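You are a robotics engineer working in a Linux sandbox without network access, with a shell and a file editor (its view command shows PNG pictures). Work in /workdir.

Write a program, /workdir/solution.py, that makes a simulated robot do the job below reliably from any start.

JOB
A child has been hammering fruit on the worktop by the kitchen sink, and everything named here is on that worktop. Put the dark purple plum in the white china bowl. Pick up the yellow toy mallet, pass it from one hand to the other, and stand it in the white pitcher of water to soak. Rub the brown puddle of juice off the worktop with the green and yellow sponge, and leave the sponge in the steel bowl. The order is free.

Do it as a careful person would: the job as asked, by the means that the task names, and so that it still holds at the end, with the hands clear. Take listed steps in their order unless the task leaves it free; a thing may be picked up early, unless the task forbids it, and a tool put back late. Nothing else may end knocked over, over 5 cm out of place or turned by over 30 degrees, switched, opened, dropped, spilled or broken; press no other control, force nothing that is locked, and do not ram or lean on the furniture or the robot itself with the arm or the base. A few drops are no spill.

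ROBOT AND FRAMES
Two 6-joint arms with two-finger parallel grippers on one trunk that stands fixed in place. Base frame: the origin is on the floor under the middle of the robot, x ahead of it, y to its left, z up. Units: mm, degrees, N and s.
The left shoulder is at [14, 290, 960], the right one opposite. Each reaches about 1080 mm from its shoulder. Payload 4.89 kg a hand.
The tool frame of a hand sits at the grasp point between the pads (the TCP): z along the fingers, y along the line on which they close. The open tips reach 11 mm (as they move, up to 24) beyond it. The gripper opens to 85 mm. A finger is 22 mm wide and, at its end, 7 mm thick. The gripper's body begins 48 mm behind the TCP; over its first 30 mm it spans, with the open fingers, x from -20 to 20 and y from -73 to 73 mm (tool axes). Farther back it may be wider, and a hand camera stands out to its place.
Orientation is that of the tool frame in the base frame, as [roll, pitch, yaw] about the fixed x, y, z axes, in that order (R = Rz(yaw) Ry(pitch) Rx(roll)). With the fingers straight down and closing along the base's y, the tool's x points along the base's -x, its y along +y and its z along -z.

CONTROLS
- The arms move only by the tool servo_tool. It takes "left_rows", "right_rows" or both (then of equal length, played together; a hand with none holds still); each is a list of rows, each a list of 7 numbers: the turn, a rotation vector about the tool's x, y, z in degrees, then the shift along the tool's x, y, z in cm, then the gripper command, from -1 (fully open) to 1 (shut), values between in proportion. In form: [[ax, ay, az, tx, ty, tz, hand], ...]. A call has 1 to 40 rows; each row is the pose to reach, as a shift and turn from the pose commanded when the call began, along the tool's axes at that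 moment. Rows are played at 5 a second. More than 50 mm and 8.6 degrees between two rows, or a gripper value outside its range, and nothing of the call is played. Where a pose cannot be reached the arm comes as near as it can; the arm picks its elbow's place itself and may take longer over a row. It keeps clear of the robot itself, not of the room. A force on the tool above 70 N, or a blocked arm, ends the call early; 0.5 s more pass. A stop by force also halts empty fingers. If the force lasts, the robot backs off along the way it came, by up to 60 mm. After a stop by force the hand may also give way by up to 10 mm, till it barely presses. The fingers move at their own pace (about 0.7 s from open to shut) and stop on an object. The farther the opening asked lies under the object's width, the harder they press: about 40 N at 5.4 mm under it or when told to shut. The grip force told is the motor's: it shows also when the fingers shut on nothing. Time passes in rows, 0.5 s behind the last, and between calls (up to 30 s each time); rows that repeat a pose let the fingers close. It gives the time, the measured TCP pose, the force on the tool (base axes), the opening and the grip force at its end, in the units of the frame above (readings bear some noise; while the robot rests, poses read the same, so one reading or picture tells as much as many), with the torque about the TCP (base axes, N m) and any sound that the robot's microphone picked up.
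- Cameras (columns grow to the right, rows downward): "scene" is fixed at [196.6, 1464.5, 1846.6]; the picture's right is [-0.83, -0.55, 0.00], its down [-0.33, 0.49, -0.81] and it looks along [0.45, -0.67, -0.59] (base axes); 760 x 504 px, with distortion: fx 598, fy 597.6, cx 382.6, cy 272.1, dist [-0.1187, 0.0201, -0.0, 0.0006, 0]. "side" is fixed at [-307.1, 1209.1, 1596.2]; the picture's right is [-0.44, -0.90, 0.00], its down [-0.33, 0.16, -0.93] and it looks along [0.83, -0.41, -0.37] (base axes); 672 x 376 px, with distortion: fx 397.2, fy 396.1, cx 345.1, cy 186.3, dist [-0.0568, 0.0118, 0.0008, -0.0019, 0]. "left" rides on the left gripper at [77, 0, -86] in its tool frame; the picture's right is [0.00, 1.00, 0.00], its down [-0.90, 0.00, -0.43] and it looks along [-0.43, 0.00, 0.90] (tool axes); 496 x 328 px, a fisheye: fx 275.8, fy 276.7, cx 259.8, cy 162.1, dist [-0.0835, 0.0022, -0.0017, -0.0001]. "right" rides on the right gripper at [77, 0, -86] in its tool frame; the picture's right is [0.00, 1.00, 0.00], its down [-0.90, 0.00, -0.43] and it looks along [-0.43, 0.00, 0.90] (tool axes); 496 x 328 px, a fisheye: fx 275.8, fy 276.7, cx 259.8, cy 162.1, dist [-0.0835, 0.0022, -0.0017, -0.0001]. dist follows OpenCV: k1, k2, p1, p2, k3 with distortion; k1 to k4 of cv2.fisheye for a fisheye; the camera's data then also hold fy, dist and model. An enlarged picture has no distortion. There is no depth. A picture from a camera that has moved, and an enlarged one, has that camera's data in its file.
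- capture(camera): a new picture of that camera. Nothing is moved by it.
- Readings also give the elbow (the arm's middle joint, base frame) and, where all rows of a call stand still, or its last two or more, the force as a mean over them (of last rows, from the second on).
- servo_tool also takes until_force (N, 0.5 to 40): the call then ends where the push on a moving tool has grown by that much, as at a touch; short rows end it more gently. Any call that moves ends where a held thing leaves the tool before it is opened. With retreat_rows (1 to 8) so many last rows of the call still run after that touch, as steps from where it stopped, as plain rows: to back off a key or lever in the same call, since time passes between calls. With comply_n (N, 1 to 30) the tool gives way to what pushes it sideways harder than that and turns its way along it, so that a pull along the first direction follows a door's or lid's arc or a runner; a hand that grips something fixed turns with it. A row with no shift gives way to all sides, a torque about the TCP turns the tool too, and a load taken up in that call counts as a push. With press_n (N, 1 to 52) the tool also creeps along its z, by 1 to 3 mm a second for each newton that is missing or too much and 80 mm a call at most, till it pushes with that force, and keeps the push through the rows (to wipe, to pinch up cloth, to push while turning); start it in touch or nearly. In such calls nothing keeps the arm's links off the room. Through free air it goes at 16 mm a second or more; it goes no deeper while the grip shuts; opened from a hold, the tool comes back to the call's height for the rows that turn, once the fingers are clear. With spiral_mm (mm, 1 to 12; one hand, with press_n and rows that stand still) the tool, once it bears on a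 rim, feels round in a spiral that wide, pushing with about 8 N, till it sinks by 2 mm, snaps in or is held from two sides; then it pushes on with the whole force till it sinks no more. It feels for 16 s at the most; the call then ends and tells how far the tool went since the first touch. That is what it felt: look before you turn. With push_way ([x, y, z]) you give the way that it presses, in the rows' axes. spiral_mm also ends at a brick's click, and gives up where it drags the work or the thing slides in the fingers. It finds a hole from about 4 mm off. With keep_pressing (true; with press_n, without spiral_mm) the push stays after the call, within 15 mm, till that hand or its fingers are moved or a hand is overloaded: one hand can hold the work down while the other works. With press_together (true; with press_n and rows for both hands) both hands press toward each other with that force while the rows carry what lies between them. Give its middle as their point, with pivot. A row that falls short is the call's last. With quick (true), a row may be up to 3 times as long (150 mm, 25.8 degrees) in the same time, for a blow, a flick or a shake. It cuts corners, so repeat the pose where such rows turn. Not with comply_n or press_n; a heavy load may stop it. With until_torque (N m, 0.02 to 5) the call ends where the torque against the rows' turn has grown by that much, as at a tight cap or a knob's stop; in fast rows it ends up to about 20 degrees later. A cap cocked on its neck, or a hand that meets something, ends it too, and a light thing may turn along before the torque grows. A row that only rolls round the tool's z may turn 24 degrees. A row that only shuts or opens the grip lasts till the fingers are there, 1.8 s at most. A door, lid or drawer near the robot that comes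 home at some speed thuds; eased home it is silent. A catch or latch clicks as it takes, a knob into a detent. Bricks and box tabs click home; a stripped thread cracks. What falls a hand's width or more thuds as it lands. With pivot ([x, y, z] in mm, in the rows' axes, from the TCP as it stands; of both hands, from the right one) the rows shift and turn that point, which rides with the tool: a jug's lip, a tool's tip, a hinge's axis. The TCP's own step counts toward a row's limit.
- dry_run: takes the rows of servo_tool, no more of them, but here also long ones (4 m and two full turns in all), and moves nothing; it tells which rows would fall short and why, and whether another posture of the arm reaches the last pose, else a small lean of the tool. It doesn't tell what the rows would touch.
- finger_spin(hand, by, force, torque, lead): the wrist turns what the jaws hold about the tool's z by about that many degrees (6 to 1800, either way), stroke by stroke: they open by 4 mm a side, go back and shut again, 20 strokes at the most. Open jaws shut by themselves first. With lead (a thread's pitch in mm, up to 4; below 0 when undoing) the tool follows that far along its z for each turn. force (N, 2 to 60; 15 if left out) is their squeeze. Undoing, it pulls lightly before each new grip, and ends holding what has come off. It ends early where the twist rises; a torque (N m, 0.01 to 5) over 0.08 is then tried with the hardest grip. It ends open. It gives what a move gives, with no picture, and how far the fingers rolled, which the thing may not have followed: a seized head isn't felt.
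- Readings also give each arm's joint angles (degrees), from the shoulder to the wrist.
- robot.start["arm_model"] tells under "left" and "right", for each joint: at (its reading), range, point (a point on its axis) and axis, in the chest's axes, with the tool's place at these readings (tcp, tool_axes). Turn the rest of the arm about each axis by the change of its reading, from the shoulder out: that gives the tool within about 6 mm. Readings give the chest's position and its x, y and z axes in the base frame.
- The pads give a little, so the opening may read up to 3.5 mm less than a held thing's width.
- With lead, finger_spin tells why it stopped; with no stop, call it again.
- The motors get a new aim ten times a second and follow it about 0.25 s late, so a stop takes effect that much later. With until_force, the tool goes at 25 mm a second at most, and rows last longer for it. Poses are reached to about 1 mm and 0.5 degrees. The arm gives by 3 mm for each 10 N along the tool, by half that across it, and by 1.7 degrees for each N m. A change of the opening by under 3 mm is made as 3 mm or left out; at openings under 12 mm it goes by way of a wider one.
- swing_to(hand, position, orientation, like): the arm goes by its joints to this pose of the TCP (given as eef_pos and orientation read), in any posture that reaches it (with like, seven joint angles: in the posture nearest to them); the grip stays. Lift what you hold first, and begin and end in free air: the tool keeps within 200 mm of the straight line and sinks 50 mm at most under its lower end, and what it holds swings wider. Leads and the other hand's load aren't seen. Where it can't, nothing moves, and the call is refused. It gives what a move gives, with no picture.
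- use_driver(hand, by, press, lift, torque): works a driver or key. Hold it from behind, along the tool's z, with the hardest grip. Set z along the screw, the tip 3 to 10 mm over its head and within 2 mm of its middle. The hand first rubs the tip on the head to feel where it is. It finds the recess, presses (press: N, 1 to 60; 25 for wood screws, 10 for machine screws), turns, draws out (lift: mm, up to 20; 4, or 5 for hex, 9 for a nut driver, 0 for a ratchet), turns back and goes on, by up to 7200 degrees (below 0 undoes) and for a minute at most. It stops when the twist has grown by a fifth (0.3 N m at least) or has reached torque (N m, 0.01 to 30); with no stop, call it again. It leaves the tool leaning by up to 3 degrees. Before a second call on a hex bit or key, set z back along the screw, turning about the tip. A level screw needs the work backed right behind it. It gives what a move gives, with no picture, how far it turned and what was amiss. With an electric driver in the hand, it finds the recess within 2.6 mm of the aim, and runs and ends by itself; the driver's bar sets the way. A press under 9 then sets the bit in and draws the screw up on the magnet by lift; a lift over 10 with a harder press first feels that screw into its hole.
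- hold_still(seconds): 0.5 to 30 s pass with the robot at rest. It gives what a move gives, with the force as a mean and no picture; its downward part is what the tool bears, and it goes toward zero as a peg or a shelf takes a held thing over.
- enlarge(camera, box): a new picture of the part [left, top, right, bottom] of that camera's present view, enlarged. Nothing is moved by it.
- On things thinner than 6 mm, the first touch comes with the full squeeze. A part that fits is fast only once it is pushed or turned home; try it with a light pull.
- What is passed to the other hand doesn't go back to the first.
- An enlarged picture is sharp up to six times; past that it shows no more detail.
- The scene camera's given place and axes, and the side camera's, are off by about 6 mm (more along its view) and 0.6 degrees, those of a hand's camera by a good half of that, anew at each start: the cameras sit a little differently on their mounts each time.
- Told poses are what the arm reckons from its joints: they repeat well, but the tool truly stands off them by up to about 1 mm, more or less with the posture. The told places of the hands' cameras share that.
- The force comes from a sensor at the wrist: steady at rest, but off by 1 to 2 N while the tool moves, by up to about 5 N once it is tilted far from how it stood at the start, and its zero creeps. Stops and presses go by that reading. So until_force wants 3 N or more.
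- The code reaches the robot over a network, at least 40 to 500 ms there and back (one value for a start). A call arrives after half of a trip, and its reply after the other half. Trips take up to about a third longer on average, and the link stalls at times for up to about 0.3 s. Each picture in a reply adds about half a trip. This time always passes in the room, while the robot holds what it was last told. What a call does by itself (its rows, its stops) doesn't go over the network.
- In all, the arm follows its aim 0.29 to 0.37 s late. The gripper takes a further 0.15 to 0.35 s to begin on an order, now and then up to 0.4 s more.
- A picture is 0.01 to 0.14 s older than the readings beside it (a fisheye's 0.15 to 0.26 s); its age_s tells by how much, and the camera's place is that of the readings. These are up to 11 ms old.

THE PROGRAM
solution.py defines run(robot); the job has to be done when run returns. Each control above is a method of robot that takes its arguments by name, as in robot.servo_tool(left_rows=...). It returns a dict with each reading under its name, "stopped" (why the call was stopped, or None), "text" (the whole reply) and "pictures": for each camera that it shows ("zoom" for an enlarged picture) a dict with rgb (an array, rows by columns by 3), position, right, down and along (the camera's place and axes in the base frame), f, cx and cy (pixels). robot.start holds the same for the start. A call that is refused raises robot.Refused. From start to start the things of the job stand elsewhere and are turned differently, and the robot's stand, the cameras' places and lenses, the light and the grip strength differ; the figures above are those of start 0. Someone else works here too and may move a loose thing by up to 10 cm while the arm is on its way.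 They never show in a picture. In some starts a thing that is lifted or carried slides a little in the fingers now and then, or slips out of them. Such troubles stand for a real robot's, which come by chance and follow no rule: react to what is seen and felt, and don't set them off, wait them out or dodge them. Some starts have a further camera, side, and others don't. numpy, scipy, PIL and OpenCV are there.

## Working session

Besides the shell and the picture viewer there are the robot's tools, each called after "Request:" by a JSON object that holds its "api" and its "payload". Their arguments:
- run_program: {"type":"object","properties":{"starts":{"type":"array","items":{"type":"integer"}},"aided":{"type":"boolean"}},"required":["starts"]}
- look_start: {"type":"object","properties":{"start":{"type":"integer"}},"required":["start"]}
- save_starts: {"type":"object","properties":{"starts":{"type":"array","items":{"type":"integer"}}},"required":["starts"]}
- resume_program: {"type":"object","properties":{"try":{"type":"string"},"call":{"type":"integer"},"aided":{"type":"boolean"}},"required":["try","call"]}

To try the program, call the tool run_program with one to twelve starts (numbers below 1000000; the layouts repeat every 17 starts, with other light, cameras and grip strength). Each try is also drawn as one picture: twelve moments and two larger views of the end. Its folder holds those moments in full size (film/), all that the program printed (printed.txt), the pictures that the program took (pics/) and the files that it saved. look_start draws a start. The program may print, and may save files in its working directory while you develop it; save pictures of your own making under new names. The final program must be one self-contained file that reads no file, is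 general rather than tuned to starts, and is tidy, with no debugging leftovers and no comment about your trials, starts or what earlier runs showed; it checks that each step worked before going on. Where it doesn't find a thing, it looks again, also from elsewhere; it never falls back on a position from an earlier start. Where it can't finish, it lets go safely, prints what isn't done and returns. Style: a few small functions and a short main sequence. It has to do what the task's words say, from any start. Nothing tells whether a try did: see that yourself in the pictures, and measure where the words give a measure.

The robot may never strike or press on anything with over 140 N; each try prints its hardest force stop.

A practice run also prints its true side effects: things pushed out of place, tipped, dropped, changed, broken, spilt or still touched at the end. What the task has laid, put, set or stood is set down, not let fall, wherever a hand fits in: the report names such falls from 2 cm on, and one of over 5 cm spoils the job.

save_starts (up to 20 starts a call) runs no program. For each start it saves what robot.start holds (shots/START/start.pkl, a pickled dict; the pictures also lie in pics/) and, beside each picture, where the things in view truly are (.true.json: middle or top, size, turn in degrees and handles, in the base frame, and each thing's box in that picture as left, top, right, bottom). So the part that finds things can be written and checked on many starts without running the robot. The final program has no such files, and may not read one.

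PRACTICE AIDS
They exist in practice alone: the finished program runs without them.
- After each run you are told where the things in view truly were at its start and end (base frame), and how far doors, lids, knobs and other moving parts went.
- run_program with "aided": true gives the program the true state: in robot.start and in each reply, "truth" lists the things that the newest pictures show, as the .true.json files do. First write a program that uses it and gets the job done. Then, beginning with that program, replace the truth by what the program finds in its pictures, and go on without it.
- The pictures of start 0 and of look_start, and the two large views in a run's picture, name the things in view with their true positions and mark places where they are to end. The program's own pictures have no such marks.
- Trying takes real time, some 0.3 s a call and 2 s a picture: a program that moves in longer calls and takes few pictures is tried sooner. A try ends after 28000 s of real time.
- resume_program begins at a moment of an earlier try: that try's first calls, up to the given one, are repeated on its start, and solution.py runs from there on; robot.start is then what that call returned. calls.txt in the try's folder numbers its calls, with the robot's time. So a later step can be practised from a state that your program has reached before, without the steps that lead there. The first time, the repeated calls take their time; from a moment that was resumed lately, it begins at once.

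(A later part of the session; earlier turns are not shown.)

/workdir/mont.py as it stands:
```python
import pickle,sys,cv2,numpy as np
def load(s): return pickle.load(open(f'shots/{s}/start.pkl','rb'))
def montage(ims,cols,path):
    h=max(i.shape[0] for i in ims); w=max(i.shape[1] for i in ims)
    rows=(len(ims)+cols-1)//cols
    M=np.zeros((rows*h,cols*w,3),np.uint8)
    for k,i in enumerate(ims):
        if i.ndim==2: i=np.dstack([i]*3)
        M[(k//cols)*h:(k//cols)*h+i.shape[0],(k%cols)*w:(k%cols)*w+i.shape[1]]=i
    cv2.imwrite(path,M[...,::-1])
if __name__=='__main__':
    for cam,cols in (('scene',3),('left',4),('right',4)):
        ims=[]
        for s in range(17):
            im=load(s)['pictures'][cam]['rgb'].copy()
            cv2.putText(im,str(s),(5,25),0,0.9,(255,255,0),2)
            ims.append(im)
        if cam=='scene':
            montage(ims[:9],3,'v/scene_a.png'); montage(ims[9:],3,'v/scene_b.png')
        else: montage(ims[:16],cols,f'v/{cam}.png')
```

```bash
cd /workdir; sed 's/  */ /g; s/q \[[^]]*\]//; s/T \[[^]]*\]//; s/stopped in row \(..\).*hand): \(.\{40\}\).*/STOP \2/; s/\] \[[^]]*\] ->/] ->/;s/ \[[^]]*\] F/ F/' runs/008_start2/log.txt | cut -c1-170 | sed -n '7,200p'
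```

```text
16.4 left go [ 480. 260. 1060.] -> [ 479.8 259.3 1059.9] F [ 0.1 -0.1 0.7]  gap 85.1  
19.4 left go [ 681. 192. 1040.] -> [ 681.2 192.2 1040.3] F [0.2 0.1 0. ]  gap 85.1  
21.4 left grip 44 gap 44.6 gf 0.0 F [-0.2 0.2 0.1] 
23.8 left go [681. 192. 910.] -> [681. 192.4 909.8] F [0.3 0.3 1. ]  gap 44.6  
26.6 left go [681. 192. 858.] -> [681.6 191.9 869.5] F [-0.1 0.8 0.7]  gap 43.6  STOP the force on the tool changed by as much
28.8 left grip 25 gap 25.7 gf 0.1 F [0.3 0.1 0.7] 
30.6 left go [681. 192. 930.] -> [680.7 191.8 930.3] F [ 0.3 0. -0.4]  gap 25.7  
32.6 left grip 48 gap 48.5 gf 0.0 F [ 0.4 -0.1 0.1] 
34.0 left go [681. 192. 910.] -> [680.8 191.6 909.9] F [0.5 0.1 1. ]  gap 48.5  
36.6 left go [681. 192. 858.] -> [680.9 192. 874.8] F [0.2 0.1 0. ]  gap 47.5  STOP the force on the tool changed by as much
38.8 left grip 25 gap 25.1 gf 0.1 F [0.2 0.4 0.5] 
40.6 left go [681. 192. 930.] -> [680.6 192.1 930. ] F [0.3 0.3 0.2]  gap 25.1  
42.4 left grip 52 gap 52.5 gf 0.0 F [0.2 0.2 0. ] 
43.8 left go [681. 192. 910.] -> [681. 192.2 910.2] F [0. 0. 0.5]  gap 52.5  
46.2 left go [681. 192. 858.] -> [682. 192.1 879.9] F [-0.2 -0.5 1.5]  gap 52.5  STOP the force on the tool changed by as much
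48.0 left grip 25 gap 25.1 gf 0.1 F [0.2 0.2 0.6] 
49.8 left go [681. 192. 930.] -> [681.1 191.8 929.7] F [ 0.6 -0.2 -0.4]  gap 25.1  
51.8 left grip 58 gap 58.4 gf 0.0 F [ 0.5 0. -0.4] 
53.2 left go [681. 192. 910.] -> [681.1 192.7 909.8] F [0.3 0.1 0.6]  gap 58.4  
55.6 left go [681. 192. 858.] -> [681.3 191.9 880.6] F [-0.1 -0.6 1.1]  gap 58.4  STOP the force on the tool changed by as much
57.4 left grip 25 gap 25.1 gf 0.1 F [ 0. -0.2 0.5] 
59.0 left go [681. 192. 930.] -> [680.8 192.1 929.4] F [ 0.6 -0.2 -0.1]  gap 25.1  
61.2 left go [ 681. 192. 1040.] -> [ 680.6 192.1 1040.6] F [ 0. -0.3 -0.6]  gap 25.1  
64.0 left go [ 537. 299. 1040.] -> [ 537.3 299.1 1039.4] F [ 0.5 0.1 -0.2]  gap 70.0  
66.4 left go [537. 299. 900.] -> [537.4 298.4 900.5] F [0.2 0.1 0.5]  gap 70.0  
69.4 left go [537. 299. 854.] -> [537.1 299.2 854. ] F [0.4 0.1 0.2]  gap 70.0  
71.4 left grip 38 gap 40.9 gf 4.4 F [0.3 0.1 1.3] 
73.6 left go [537. 299. 960.] -> [536.4 299. 959.5] F [ 0.1 -0.1 -0.6]  gap 40.9  
76.4 left go [681. 192. 960.] -> [681. 192.4 960.3] F [ 0.3 0.1 -0.1]  gap 40.3  
 snap bowl {'plum': ([681.0, 192.0, 945.0], 0), 'r bowl': ([681.0, 192.0, 863.0], 0)}
81.0 left go [681. 192. 885.] -> [681.6 191.7 884.8] F [ 0.3 -0.3 0.2]  gap 40.3  
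 snap inbowl {'plum': ([682.0, 192.0, 870.0], 0), 'r bowl': ([681.0, 192.0, 863.0], 0)}
83.1 left grip 47 gap 46.9 gf 0.1 F [0.1 0. 0.7] 
85.7 left go [ 681. 192. 1040.] -> [ 680.4 192.4 1040.5] F [0.3 0.1 0.3]  gap 46.9  
 snap plumdone {'plum': ([682.0, 192.0, 844.0], 0), 'r bowl': ([681.0, 192.0, 863.0], 0)}
89.0 left go [ 480. 260. 1060.] -> [ 479.9 259.2 1058.8] F [0.6 0. 0. ]  gap 85.1  
92.5 left go [ 480. 260. 1310.] -> [ 479.5 260.1 1310.4] F [ 0.2 -0.1 -0.1]  gap 85.1  
95.9 right go [ 481. -260. 1060.] -> [ 480.8 -260.4 1060. ] F [-0.5 -0.5 0.1]  gap 85.1  
100.9 right go [ 943. -193. 1040.] -> [ 942.9 -193. 1039.8] F [-0.5 -1.5 0.2]  gap 85.1  
103.3 right go [ 943. -193. 900.] -> [ 944. -193.6 900.1] F [-0.7 -0.3 0.2]  gap 85.1  
106.6 right go [ 943. -193. 849.] -> [ 942.9 -192.6 849. ] F [ 0.1 -0.1 0.1]  gap 85.1  
108.6 right grip 48 gap 50.8 gf 6.0 F [-0.7 -0.2 2.9] 
111.4 right go [ 943. -193. 1050.] -> [ 942.7 -192.3 1048.3] F [-0.6 -1. 0.2]  gap 50.5  
 snap sponge_up {'sponge': ([947.0, -191.0, 1031.0], None)}
116.7 right go [ 553. 47. 1050.] -> [ 553.1 46.7 1048.6] F [-0.2 0.1 -0.2]  gap 50.5  
119.5 right go [553. 47. 870.] -> [552.6 45.9 870.2] F [-0.5 0.1 0. ]  gap 50.5  
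121.4 right go [553. 47. 840.] -> [552.9 46. 852.3] F [-0.7 0.2 1.1]  gap 50.8  STOP the force on the tool changed by as much
123.4 right grip 85 gap 85.1 gf 0.0 F [-0.6 0. -0.4] 
126.2 right go [ 553. 47. 1050.] -> [ 552.9 47.5 1050. ] F [-0.5 -0.1 -0.5]  gap 85.1  
130.0 right go [ 480. -260. 1060.] -> [ 479.9 -259.9 1059.6] F [ 0. 0.3 -0.2]  gap 85.1  
133.4 right go [ 480. -260. 1310.] -> [ 479.6 -260.1 1310.6] F [-0.3 -0.7 -0.3]  gap 85.1  
 snap staged {'sponge': ([552.0, 46.0, 836.0], None)}
137.1 left go [ 480. 260. 1060.] -> [ 479.3 260. 1059.8] F [0.2 0.2 1.1]  gap 85.1  
140.3 left go [ 553. 47. 1040.] -> [ 554. 46.8 1039.8] F [-0.2 0.4 0.2]  gap 85.1  
 snap sponge2_hi {'sponge': ([552.0, 46.0, 836.0], None)}
143.1 left go [552. 46. 900.] -> [551.3 46.2 900.1] F [ 0.2 -0.3 0.5]  gap 85.1  
146.2 left go [552. 46. 851.] -> [551.5 46.1 851.3] F [0.9 0.1 1. ]  gap 85.1  
149.0 left grip 45 gap 47.5 gf 6.9 F [0.1 0.4 4.3] 
wipe 34 [553.7 48. 850.8] [2.1 2.7 5.7] 47.5 None
 snap wiping0 {'sponge': ([555.0, 50.0, 836.0], None)}
 snap Lwiping0 {'sponge': ([555.0, 50.0, 836.0], None)}
159.4 left go [554. 48. 960.] -> [552.4 47.4 957.2] F [ 0.3 0.2 -0.6]  gap 46.9  
162.0 left go [ 560. 200. 1000.] -> [560.4 200.4 999.8] F [-0.1 -0.6 -0.1]  gap 46.9  
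 snap wiped0 {'sponge': ([561.0, 200.0, 978.0], None)}
 snap Lwiped0 {'sponge': ([561.0, 200.0, 978.0], None)}
165.3 left go [553. 47. 960.] -> [552.7 46.4 960. ] F [ 0.2 0.3 -0.3]  gap 46.9  
167.3 left go [553. 47. 870.] -> [553.2 46.4 870.6] F [ 0.5 0. -0.1]  gap 46.9  
169.0 left go [553. 47. 840.] -> [553.2 46.6 855.8] F [-0.1 0.1 1.9]  gap 47.2  STOP the force on the tool changed by as much
wipe 34 [553.2 46.9 851.2] [1.6 3. 5.3] 47.5 None
 snap wiping1 {'sponge': ([555.0, 49.0, 836.0], None)}
 snap Lwiping1 {'sponge': ([555.0, 49.0, 836.0], None)}
179.5 left go [553. 47. 960.] -> [552.9 46.7 957.1] F [ 0.2 0. -0.7]  gap 46.9  
182.1 left go [ 560. 200. 1000.] -> [ 559.9 200.3 1000.4] F [ 0.5 -0.4 -0.1]  gap 46.9  
 snap wiped1 {'sponge': ([561.0, 200.0, 978.0], None)}
 snap Lwiped1 {'sponge': ([561.0, 200.0, 978.0], None)}
184.4 left go [ 560. 200. 1050.] -> [ 560. 200.5 1050.3] F [ 0. 0.4 -0.5]  gap 46.9  
188.4 left go [ 890. 180. 1040.] -> [ 890.2 180.8 1038.6] F [-0.1 -0.2 0.2]  gap 46.9  
 snap steel_hi {'sponge': ([892.0, 180.0, 1017.0], None)}
 snap Rsteel {'sponge': ([892.0, 180.0, 1017.0], None)}
191.2 left go [890. 180. 930.] -> [889.5 180.2 930.1] F [0.6 0.3 0. ]  gap 46.9  
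194.7 left go [890. 180. 855.] -> [890. 180.3 873.5] F [0.3 0.3 1.7]  gap 47.2  STOP the force on the tool changed by as much
 snap steel_in {'sponge': ([891.0, 180.0, 855.0], None)}
196.8 left grip 70 gap 70.3 gf 0.1 F [0.3 0.3 0.7] 
199.4 left go [ 890. 180. 1040.] -> [ 889.4 179.5 1040.1] F [-0.1 0.2 0.3]  gap 70.0  
 snap spongedone {'sponge': ([891.0, 180.0, 858.0], None)}
204.4 left go [ 480. 260. 1060.] -> [ 480.2 260.5 1057.8] F [0.8 0.3 0.5]  gap 85.1  
207.8 left go [ 480. 260. 1310.] -> [ 481.2 261.3 1310.1] F [0.4 0. 0.2]  gap 85.1  
 snap Rover2 {'mallet': ([644.0, -266.0, 832.0], 0)}
211.6 right go [ 480. -260. 1060.] -> [ 479.6 -259.8 1059.7] F [-0.6 -0.5 0.1]  gap 85.1  
217.6 right go [ 638. -235. 1040.] -> [ 637.9 -235. 1040. ] F [-0.5 -0.2 -0.2]  gap 85.1  
 snap mallet_hi {'mallet': ([644.0, -266.0, 832.0], 0)}
219.4 right go [ 633. -237. 1040.] -> [ 632.8 -236.5 1039.9] F [-0.2 0. -0.3]  gap 85.1  
 snap mallet_hi {'mallet': ([644.0, -266.0, 832.0], 0)}
222.2 right go [ 633. -237. 890.] -> [ 633.3 -237.2 890.2] F [-0.1 -0.2 -0.6]  gap 60.4  
225.1 right go [ 633. -237. 847.] -> [ 633.2 -236.7 846.9] F [ 0. -0.2 0. ]  gap 60.4  
227.3 right grip 0 gap 24.1 gf 21.1 F [-0.2 -0.1 -0.1] 
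230.1 right go [ 633. -237. 1040.] -> [ 632.7 -236.6 1040. ] F [-0.3 0. -1.6]  gap 24.1  
 snap mallet_up {'mallet': ([642.0, -266.0, 1025.0], 0)}
[0.01, -0.04, -0.02]
239.0 right go [ 600. -150. 1040.] -> [ 600. -150. 1039.7] F [-0.5 -0.1 -1.2]  gap 23.8  
 snap mallet_turned {'mallet': ([621.0, -127.0, 1025.0], 0)}
244.7 right go [ 600. -100. 1020.] -> [ 599.6 -100.2 1020.4] F [-2.1 -2.1 2.8]  gap 23.8  
 snap mallet_offer {'mallet': ([608.0, -85.0, 1050.0], 90)}
248.8 left go [ 435. 84. 1230.] -> [ 434.6 83.4 1230.2] F [0.7 0.5 0.3]  gap 85.1  
 snap Loffer {'mallet': ([608.0, -85.0, 1050.0], 90)}
252.0 left go [ 562. -43. 1183.] -> [ 562.5 -44. 1184.4] F [ 0.8 -0.6 -0.4]  gap 85.1  
 snap Ltake {'mallet': ([608.0, -85.0, 1050.0], 90)}
256.3 left go [ 609. -90. 1162.] -> [ 608.8 -90.9 1162.3] F [ 0.6 0. -0.5]  gap 85.1  
258.5 left grip 0 gap 23.8 gf 21.4 F [ 0.9 -0.5 -0.5] 
 snap Lhold {'mallet': ([607.0, -85.0, 1050.0], 91)}
261.0 right grip 70 gap 70.0 gf 0.1 F [-2.1 -2.2 3.9] 
264.2 right go [ 487. -166. 1020.] -> [ 487.6 -164.5 1019.4] F [-1.7 -1.7 3.8]  gap 70.0  
 snap Ralone {'mallet': ([607.0, -85.0, 1049.0], 90)}
267.0 left go [ 609. -91. 1295.] -> [ 608.5 -91. 1294.5] F [ 0.8 -0.4 -1.6]  gap 23.8  
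270.4 left go [ 853. -22. 1295.] -> [ 853.4 -22.2 1295.8] F [ 0.3 -0.6 -0.4]  gap 23.8  
275.0 right go [ 520. -260. 1080.] -> [ 520. -260.9 1080.4] F [-0.6 -2.4 0.8]  gap 84.8  
278.6 right go [ 776. -160. 1144.] -> [ 775.8 -160.9 1143.9] F [ 0. -1.5 0.7]  gap 84.8  
 snap Rins {'mallet': ([850.0, -17.0, 1184.0], 90)}
287.9 left go [ 853. -22. 1080.] -> [ 852.8 -22.1 1103. ] F [ 0.9 -0.8 0.9]  gap 23.8  STOP the force on the tool changed by as much
 snap Rin2 {'mallet': ([849.0, -17.0, 991.0], 90)}
290.1 left grip 60 gap 60.7 gf 0.1 F [ 0.8 -0.6 0.5] 
 snap Rin3 {'mallet': ([860.0, -84.0, 1024.0], 120)}
292.6 left go [ 753. 34. 1140.] -> [ 753.6 33.1 1140.6] F [ 0.9 -1.1 -0.2]  gap 60.7  
 snap Rin4 {'mallet': ([860.0, -84.0, 1024.0], 120)}
297.7 left go [ 480. 260. 1060.] -> [ 479.5 259.9 1059.9] F [ 0.7 -0.3 0.3]  gap 85.1  
301.1 left go [ 480. 260. 1310.] -> [ 481.9 259.8 1310. ] F [ 0.3 -0.1 -0.2]  gap 85.1  
305.6 right go [ 480. -260. 1060.] -> [ 480.1 -260.3 1060.1] F [-0.3 -0.2 -0.5]  gap 84.8  
308.8 right go [ 480. -260. 1310.] -> [ 479.9 -259.9 1309.8] F [-0.8 -0.8 -0.9]  gap 84.8  
 snap Lend {'mallet': ([860.0, -84.0, 1024.0], 120)}
 snap Rend {'mallet': ([860.0, -84.0, 1024.0], 120)}
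```

```bash
cd /workdir
python3 -c "
from mont import *
out=pickle.load(open('runs/008_start2/out.pkl','rb'))
k=['plumdone','wiped0','wiped1','Lwiped1','steel_hi','spongedone','Loffer','Ltake','Rins','Rin2','Rin3','Rend']
montage([out[t][0]['rgb'] for t in k],4,'v/a.png'); print(out['Rend'][1]['toy mallet'],out['Rin2'][1]['toy mallet'])
"
```

```text
{'name': 'toy mallet', 'centre': [860.0, -84.0, 1024.0], 'size': [70.0, 331.0, 26.0], 'yaw': 161.0, 'tilt': 120, 'foot_top_z': [872.0, 1176.0]} {'name': 'toy mallet', 'centre': [849.0, -17.0, 991.0], 'size': [70.0, 331.0, 26.0], 'yaw': 136.0, 'tilt': 90, 'foot_top_z': [824.0, 1159.0]}
```

View /workdir/v/a.png

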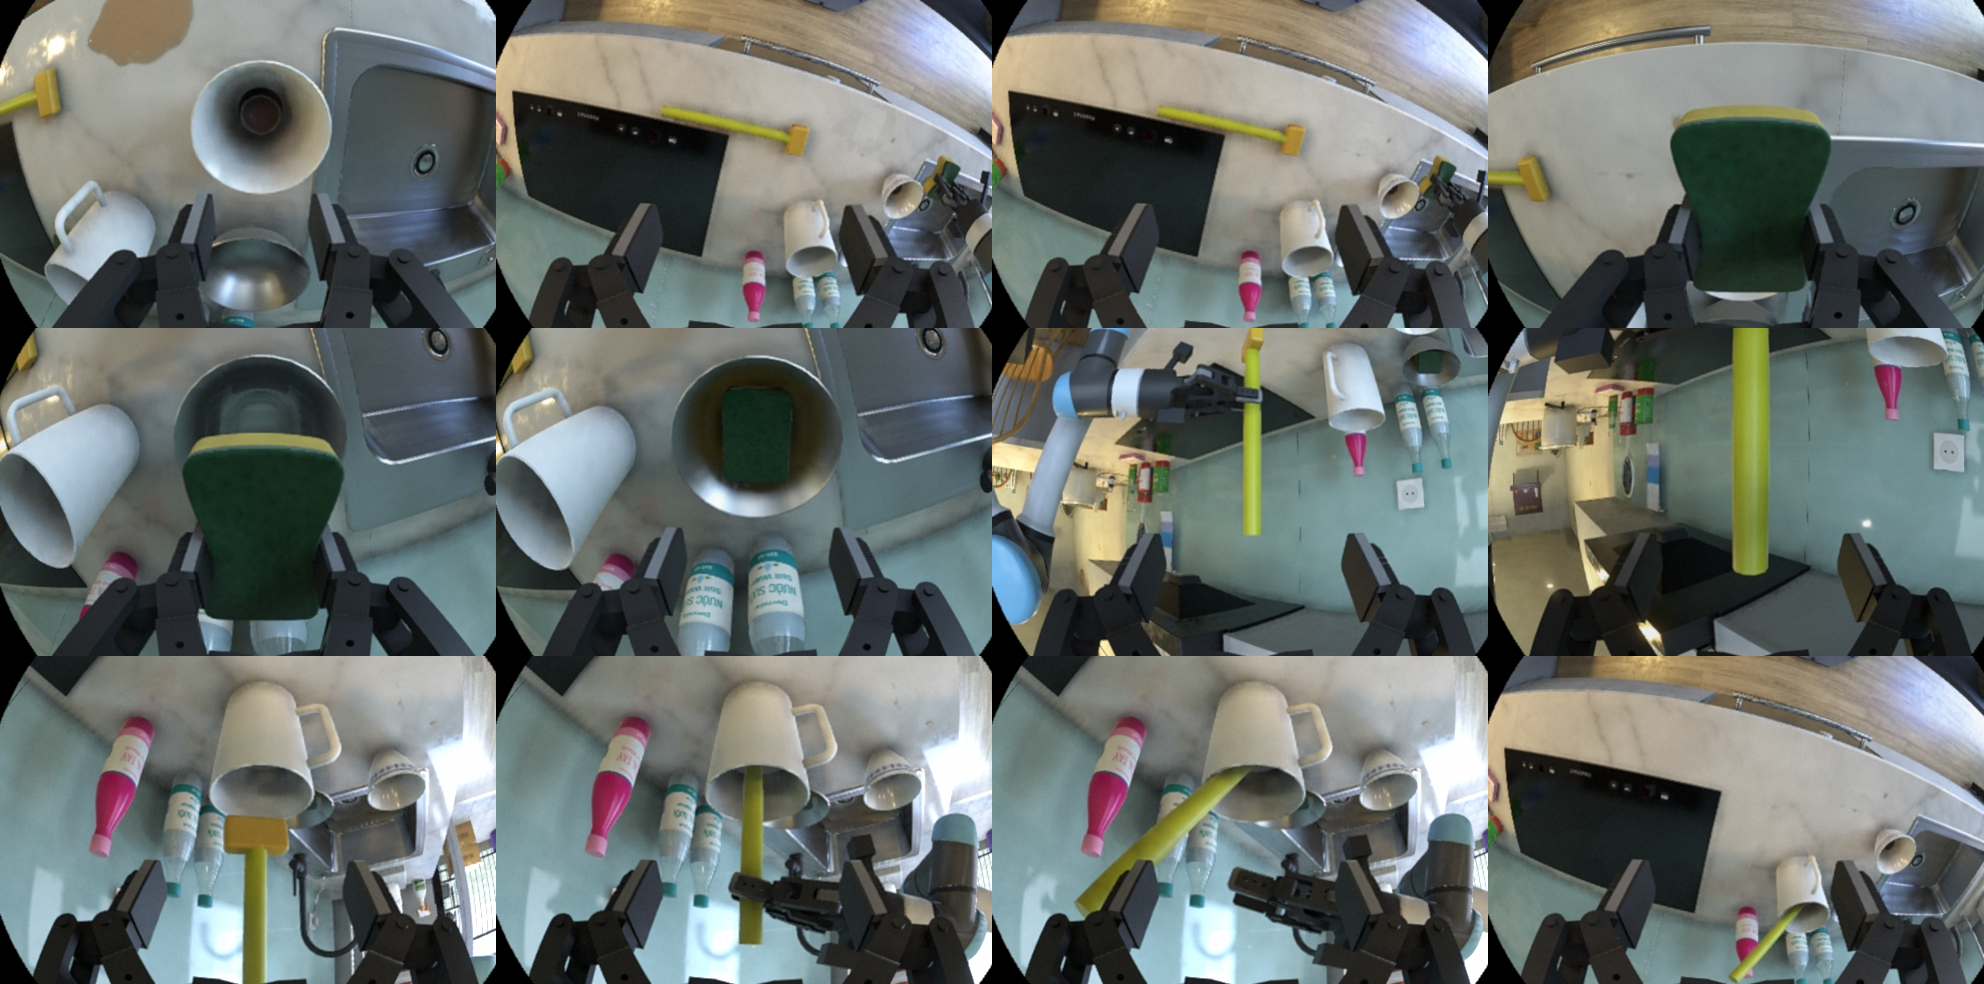

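```bash
cd /workdir && cat motion0.py && cat see0.py
```

```text
import numpy as np, pickle, time, cv2
from scipy.spatial.transform import Rotation as Rot
def log(*a): print(*a,file=open('log.txt','a'))
DOWN=Rot.from_matrix(np.diag([-1.,1,-1]))
BASE={'left':np.array([60.,420]),'right':np.array([60.,-420])}
def attitude(turn):
    yaw,lx,ly=turn
    return Rot.from_rotvec([ly,-lx,0],degrees=True)*Rot.from_euler('z',yaw,degrees=True)*DOWN
def heading(v): return np.degrees(np.arctan2(v[1],v[0]))
def unit(a): return np.array([np.cos(np.radians(a)),np.sin(np.radians(a)),0])
def wrap(a,about=0): return (a-about+180)%360-180+about
class Hand:
    def __init__(s,robot,side): s.robot,s.side,s.opening=robot,side,85.; s.read(robot.start)
    def read(s,r):
        s.r=r; s.pos=np.array(r[s.side+'_eef_pos']); s.rot=Rot.from_euler('xyz',r[s.side+'_orientation'],degrees=True)
        s.gap=r[s.side+'_finger_gap']; s.force=np.array(r[s.side+'_ft_force']); q=s.q=r[s.side+'_joint angles']
        z=s.rot.apply([0,0,1]); lean=z[:2]/max(np.hypot(*z[:2]),1e-9)*np.degrees(np.arccos(np.clip(-z[2],-1,1)))
        yaw=heading((s.rot*attitude([0,*lean]).inv()).as_matrix()[:,0]) if False else heading((Rot.from_rotvec([-lean[1],lean[0],0],degrees=True)*s.rot*DOWN.inv()).apply([1,0,0]))
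        s.turn=np.array([wrap(yaw,(q[0]-q[6])*(1 if s.side=='right' else -1)),*lean])
        return r
    def play(s,poses,**kw):
        rows=[[*(s.rot.inv()*attitude(t)).as_rotvec(degrees=True),*s.rot.inv().apply(p-s.pos)/10,1-s.opening/42.5] for p,t in poses]
        return s.read(s.robot.servo_tool(**{s.side+'_rows':rows},**kw))
    def go(s,pos,turn=None,step=40,**kw):
        pos=np.array(pos,float); turn=s.turn if turn is None else np.array(turn,float)
        n=int(1.6*max(np.linalg.norm(pos-s.pos)/step,np.linalg.norm(turn-s.turn)/7))+1
        path=[(s.pos+(pos-s.pos)*f,s.turn+(turn-s.turn)*f) for f in [*(1-np.cos(np.arange(1,n+1)/n*np.pi))/2,1,1]]
        for i in range(0,len(path),40):
            r=s.play(path[i:i+40],**kw)
            if r['stopped']: break
        log(f"{r['time']:.1f} {s.side} go",pos.round(),turn.round(),'->',s.pos,s.turn.round(1),'F',s.force,'T',r[s.side+'_ft_torque'],'gap',s.gap,'q',s.q,r['stopped'] or '')
        return r
    def grip(s,opening):
        s.opening=opening; r=s.play([(s.pos,s.turn)]*3)
        log(f"{r['time']:.1f} {s.side} grip",opening,'gap',s.gap,'gf',r[s.side+'_gripper_force'],'F',s.force,r['stopped'] or ''); return r
    def shot(s): 
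        s.r=s.robot.capture(camera=s.side); return s.r['pictures'][s.side]
def lean_for(side,p):
    d=np.array(p[:2])-BASE[side]; r=np.linalg.norm(d)
    for t in range(0,46):
        a=np.radians(t); up=p[2]-960+242*np.cos(a)-100*np.sin(a)
        if np.hypot(np.sqrt(r*r-134**2)-100*np.cos(a)-242*np.sin(a),up)<805: break
    return d/r*t
import numpy as np, cv2
TOP=820.
CELL=2.
GX,GY=np.meshgrid(np.arange(380,1150,CELL),np.arange(-700,700,CELL),indexing='ij')
def project(pic,points):
    x,y,z=(np.dot(points-pic['position'],pic[a]) for a in ('right','down','along'))
    r=np.hypot(x,y)+1e-9; t=np.arctan2(r,z)
    s=t*np.polyval([*pic['dist'][::-1],1],t*t)/r
    return np.float32(pic['cx']+pic['f']*x*s),np.float32(pic['cy']+pic['fy']*y*s),t
def top_view(pic,z):
    u,v,t=project(pic,np.dstack([GX,GY,GX*0+z]))
    rgb=cv2.remap(np.float32(pic['rgb']),u,v,cv2.INTER_LINEAR)
    h,w=pic['rgb'].shape[:2]
    seen=(t<1.02)&(u>1)&(u<w-2)&(v>1)&(v<h-2)
    return rgb,seen
def colours(pic,z):
    rgb,seen=top_view(pic,z)
    zone=rgb[seen&(GX>530)&(GX<1000)&(GY>-400)&(GY<400)]
    light=zone.min(1)
    white=np.median(zone[light>=np.percentile(light,65)],axis=0)
    return cv2.split(cv2.cvtColor(rgb/white*seen[...,None],cv2.COLOR_RGB2HSV))
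def blobs(mask,least):
    mask=cv2.morphologyEx(np.uint8(mask),cv2.MORPH_OPEN,np.ones((2,2)),anchor=(0,0)) if False else cv2.medianBlur(np.uint8(mask),3)
    out=[]
    for c in cv2.findContours(mask,cv2.RETR_EXTERNAL,cv2.CHAIN_APPROX_NONE)[0]:
        m=cv2.drawContours(np.zeros_like(mask),[c],0,1,-1)>0
        if m.sum()*CELL**2>=least: out.append(np.c_[GX[m],GY[m]])
    return sorted(out,key=len,reverse=True)
def box(points):
    c,size,angle=cv2.minAreaRect(np.float32(points))
    return np.array(c),max(size)+CELL,min(size)+CELL,angle+90*(size[1]>size[0])
def ring_score(pic,z,radius):
    rgb,seen=top_view(pic,z)
    grey=cv2.GaussianBlur(np.log(rgb.mean(2)+20),(0,0),.7)
    g=(cv2.Sobel(grey,cv2.CV_32F,0,1)+1j*cv2.Sobel(grey,cv2.CV_32F,1,0))/8
    edge=g*g/(abs(g)**2+.02**2)*cv2.erode(np.uint8(seen),np.ones((5,5)))
    n=int(radius/CELL)+4; a=np.arange(-n,n+1)*CELL; d=a[:,None]+1j*a
    k=np.exp(-((abs(d)-radius)/2.)**2/2); k=k/k.sum()*np.exp(2j*np.angle(d))
    return sum(cv2.filter2D(np.float32(f(edge)),-1,np.float32(f(k)),borderType=cv2.BORDER_CONSTANT) for f in(np.real,np.imag))
def see_plum(pic):
    h,s,v=colours(pic,TOP+20)
    for b in blobs(((h>285)|(h<12))&(s>.2)&(v>.08)&(v<.55),700):
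        c,l,w,a=box(b)
        if 32<w and l<70 and c[0]>430: return b.mean(0)
def see_sponge(pic):
    h,s,v=colours(pic,TOP+32)
    for b in blobs((h>85)&(h<160)&(s>.35)&(v>.2),3000):
        c,l,w,a=box(b)
        if 75<l<110 and 45<w<75: return c,a,l,w
def see_mallet(pic):
    h,s,v=colours(pic,TOP+12)
    heads=[b.mean(0) for b in blobs((h>35)&(h<50)&(s>.55)&(v>.4),1200)]
    for b in blobs((h>51)&(h<80)&(s>.5)&(v>.25),1500):
        c=b.mean(0); d=np.linalg.svd(b-c,full_matrices=False)[2][0]; t=(b-c)@d
        for head in heads:
            for end,way in((t.max(),d),(t.min(),-d)):
                if np.linalg.norm(c+end*d-head)<45 and np.ptp(t)>100: return c+((head-c)@d)*d,way,np.ptp(t),head
def see_juice(pic):
    h,s,v=colours(pic,TOP)
    return blobs((h>12)&(h<38)&(s>.18)&(s<.5)&(v>.5)&(GX>430)&(GX<800)&(abs(GY)<250),3000)
```

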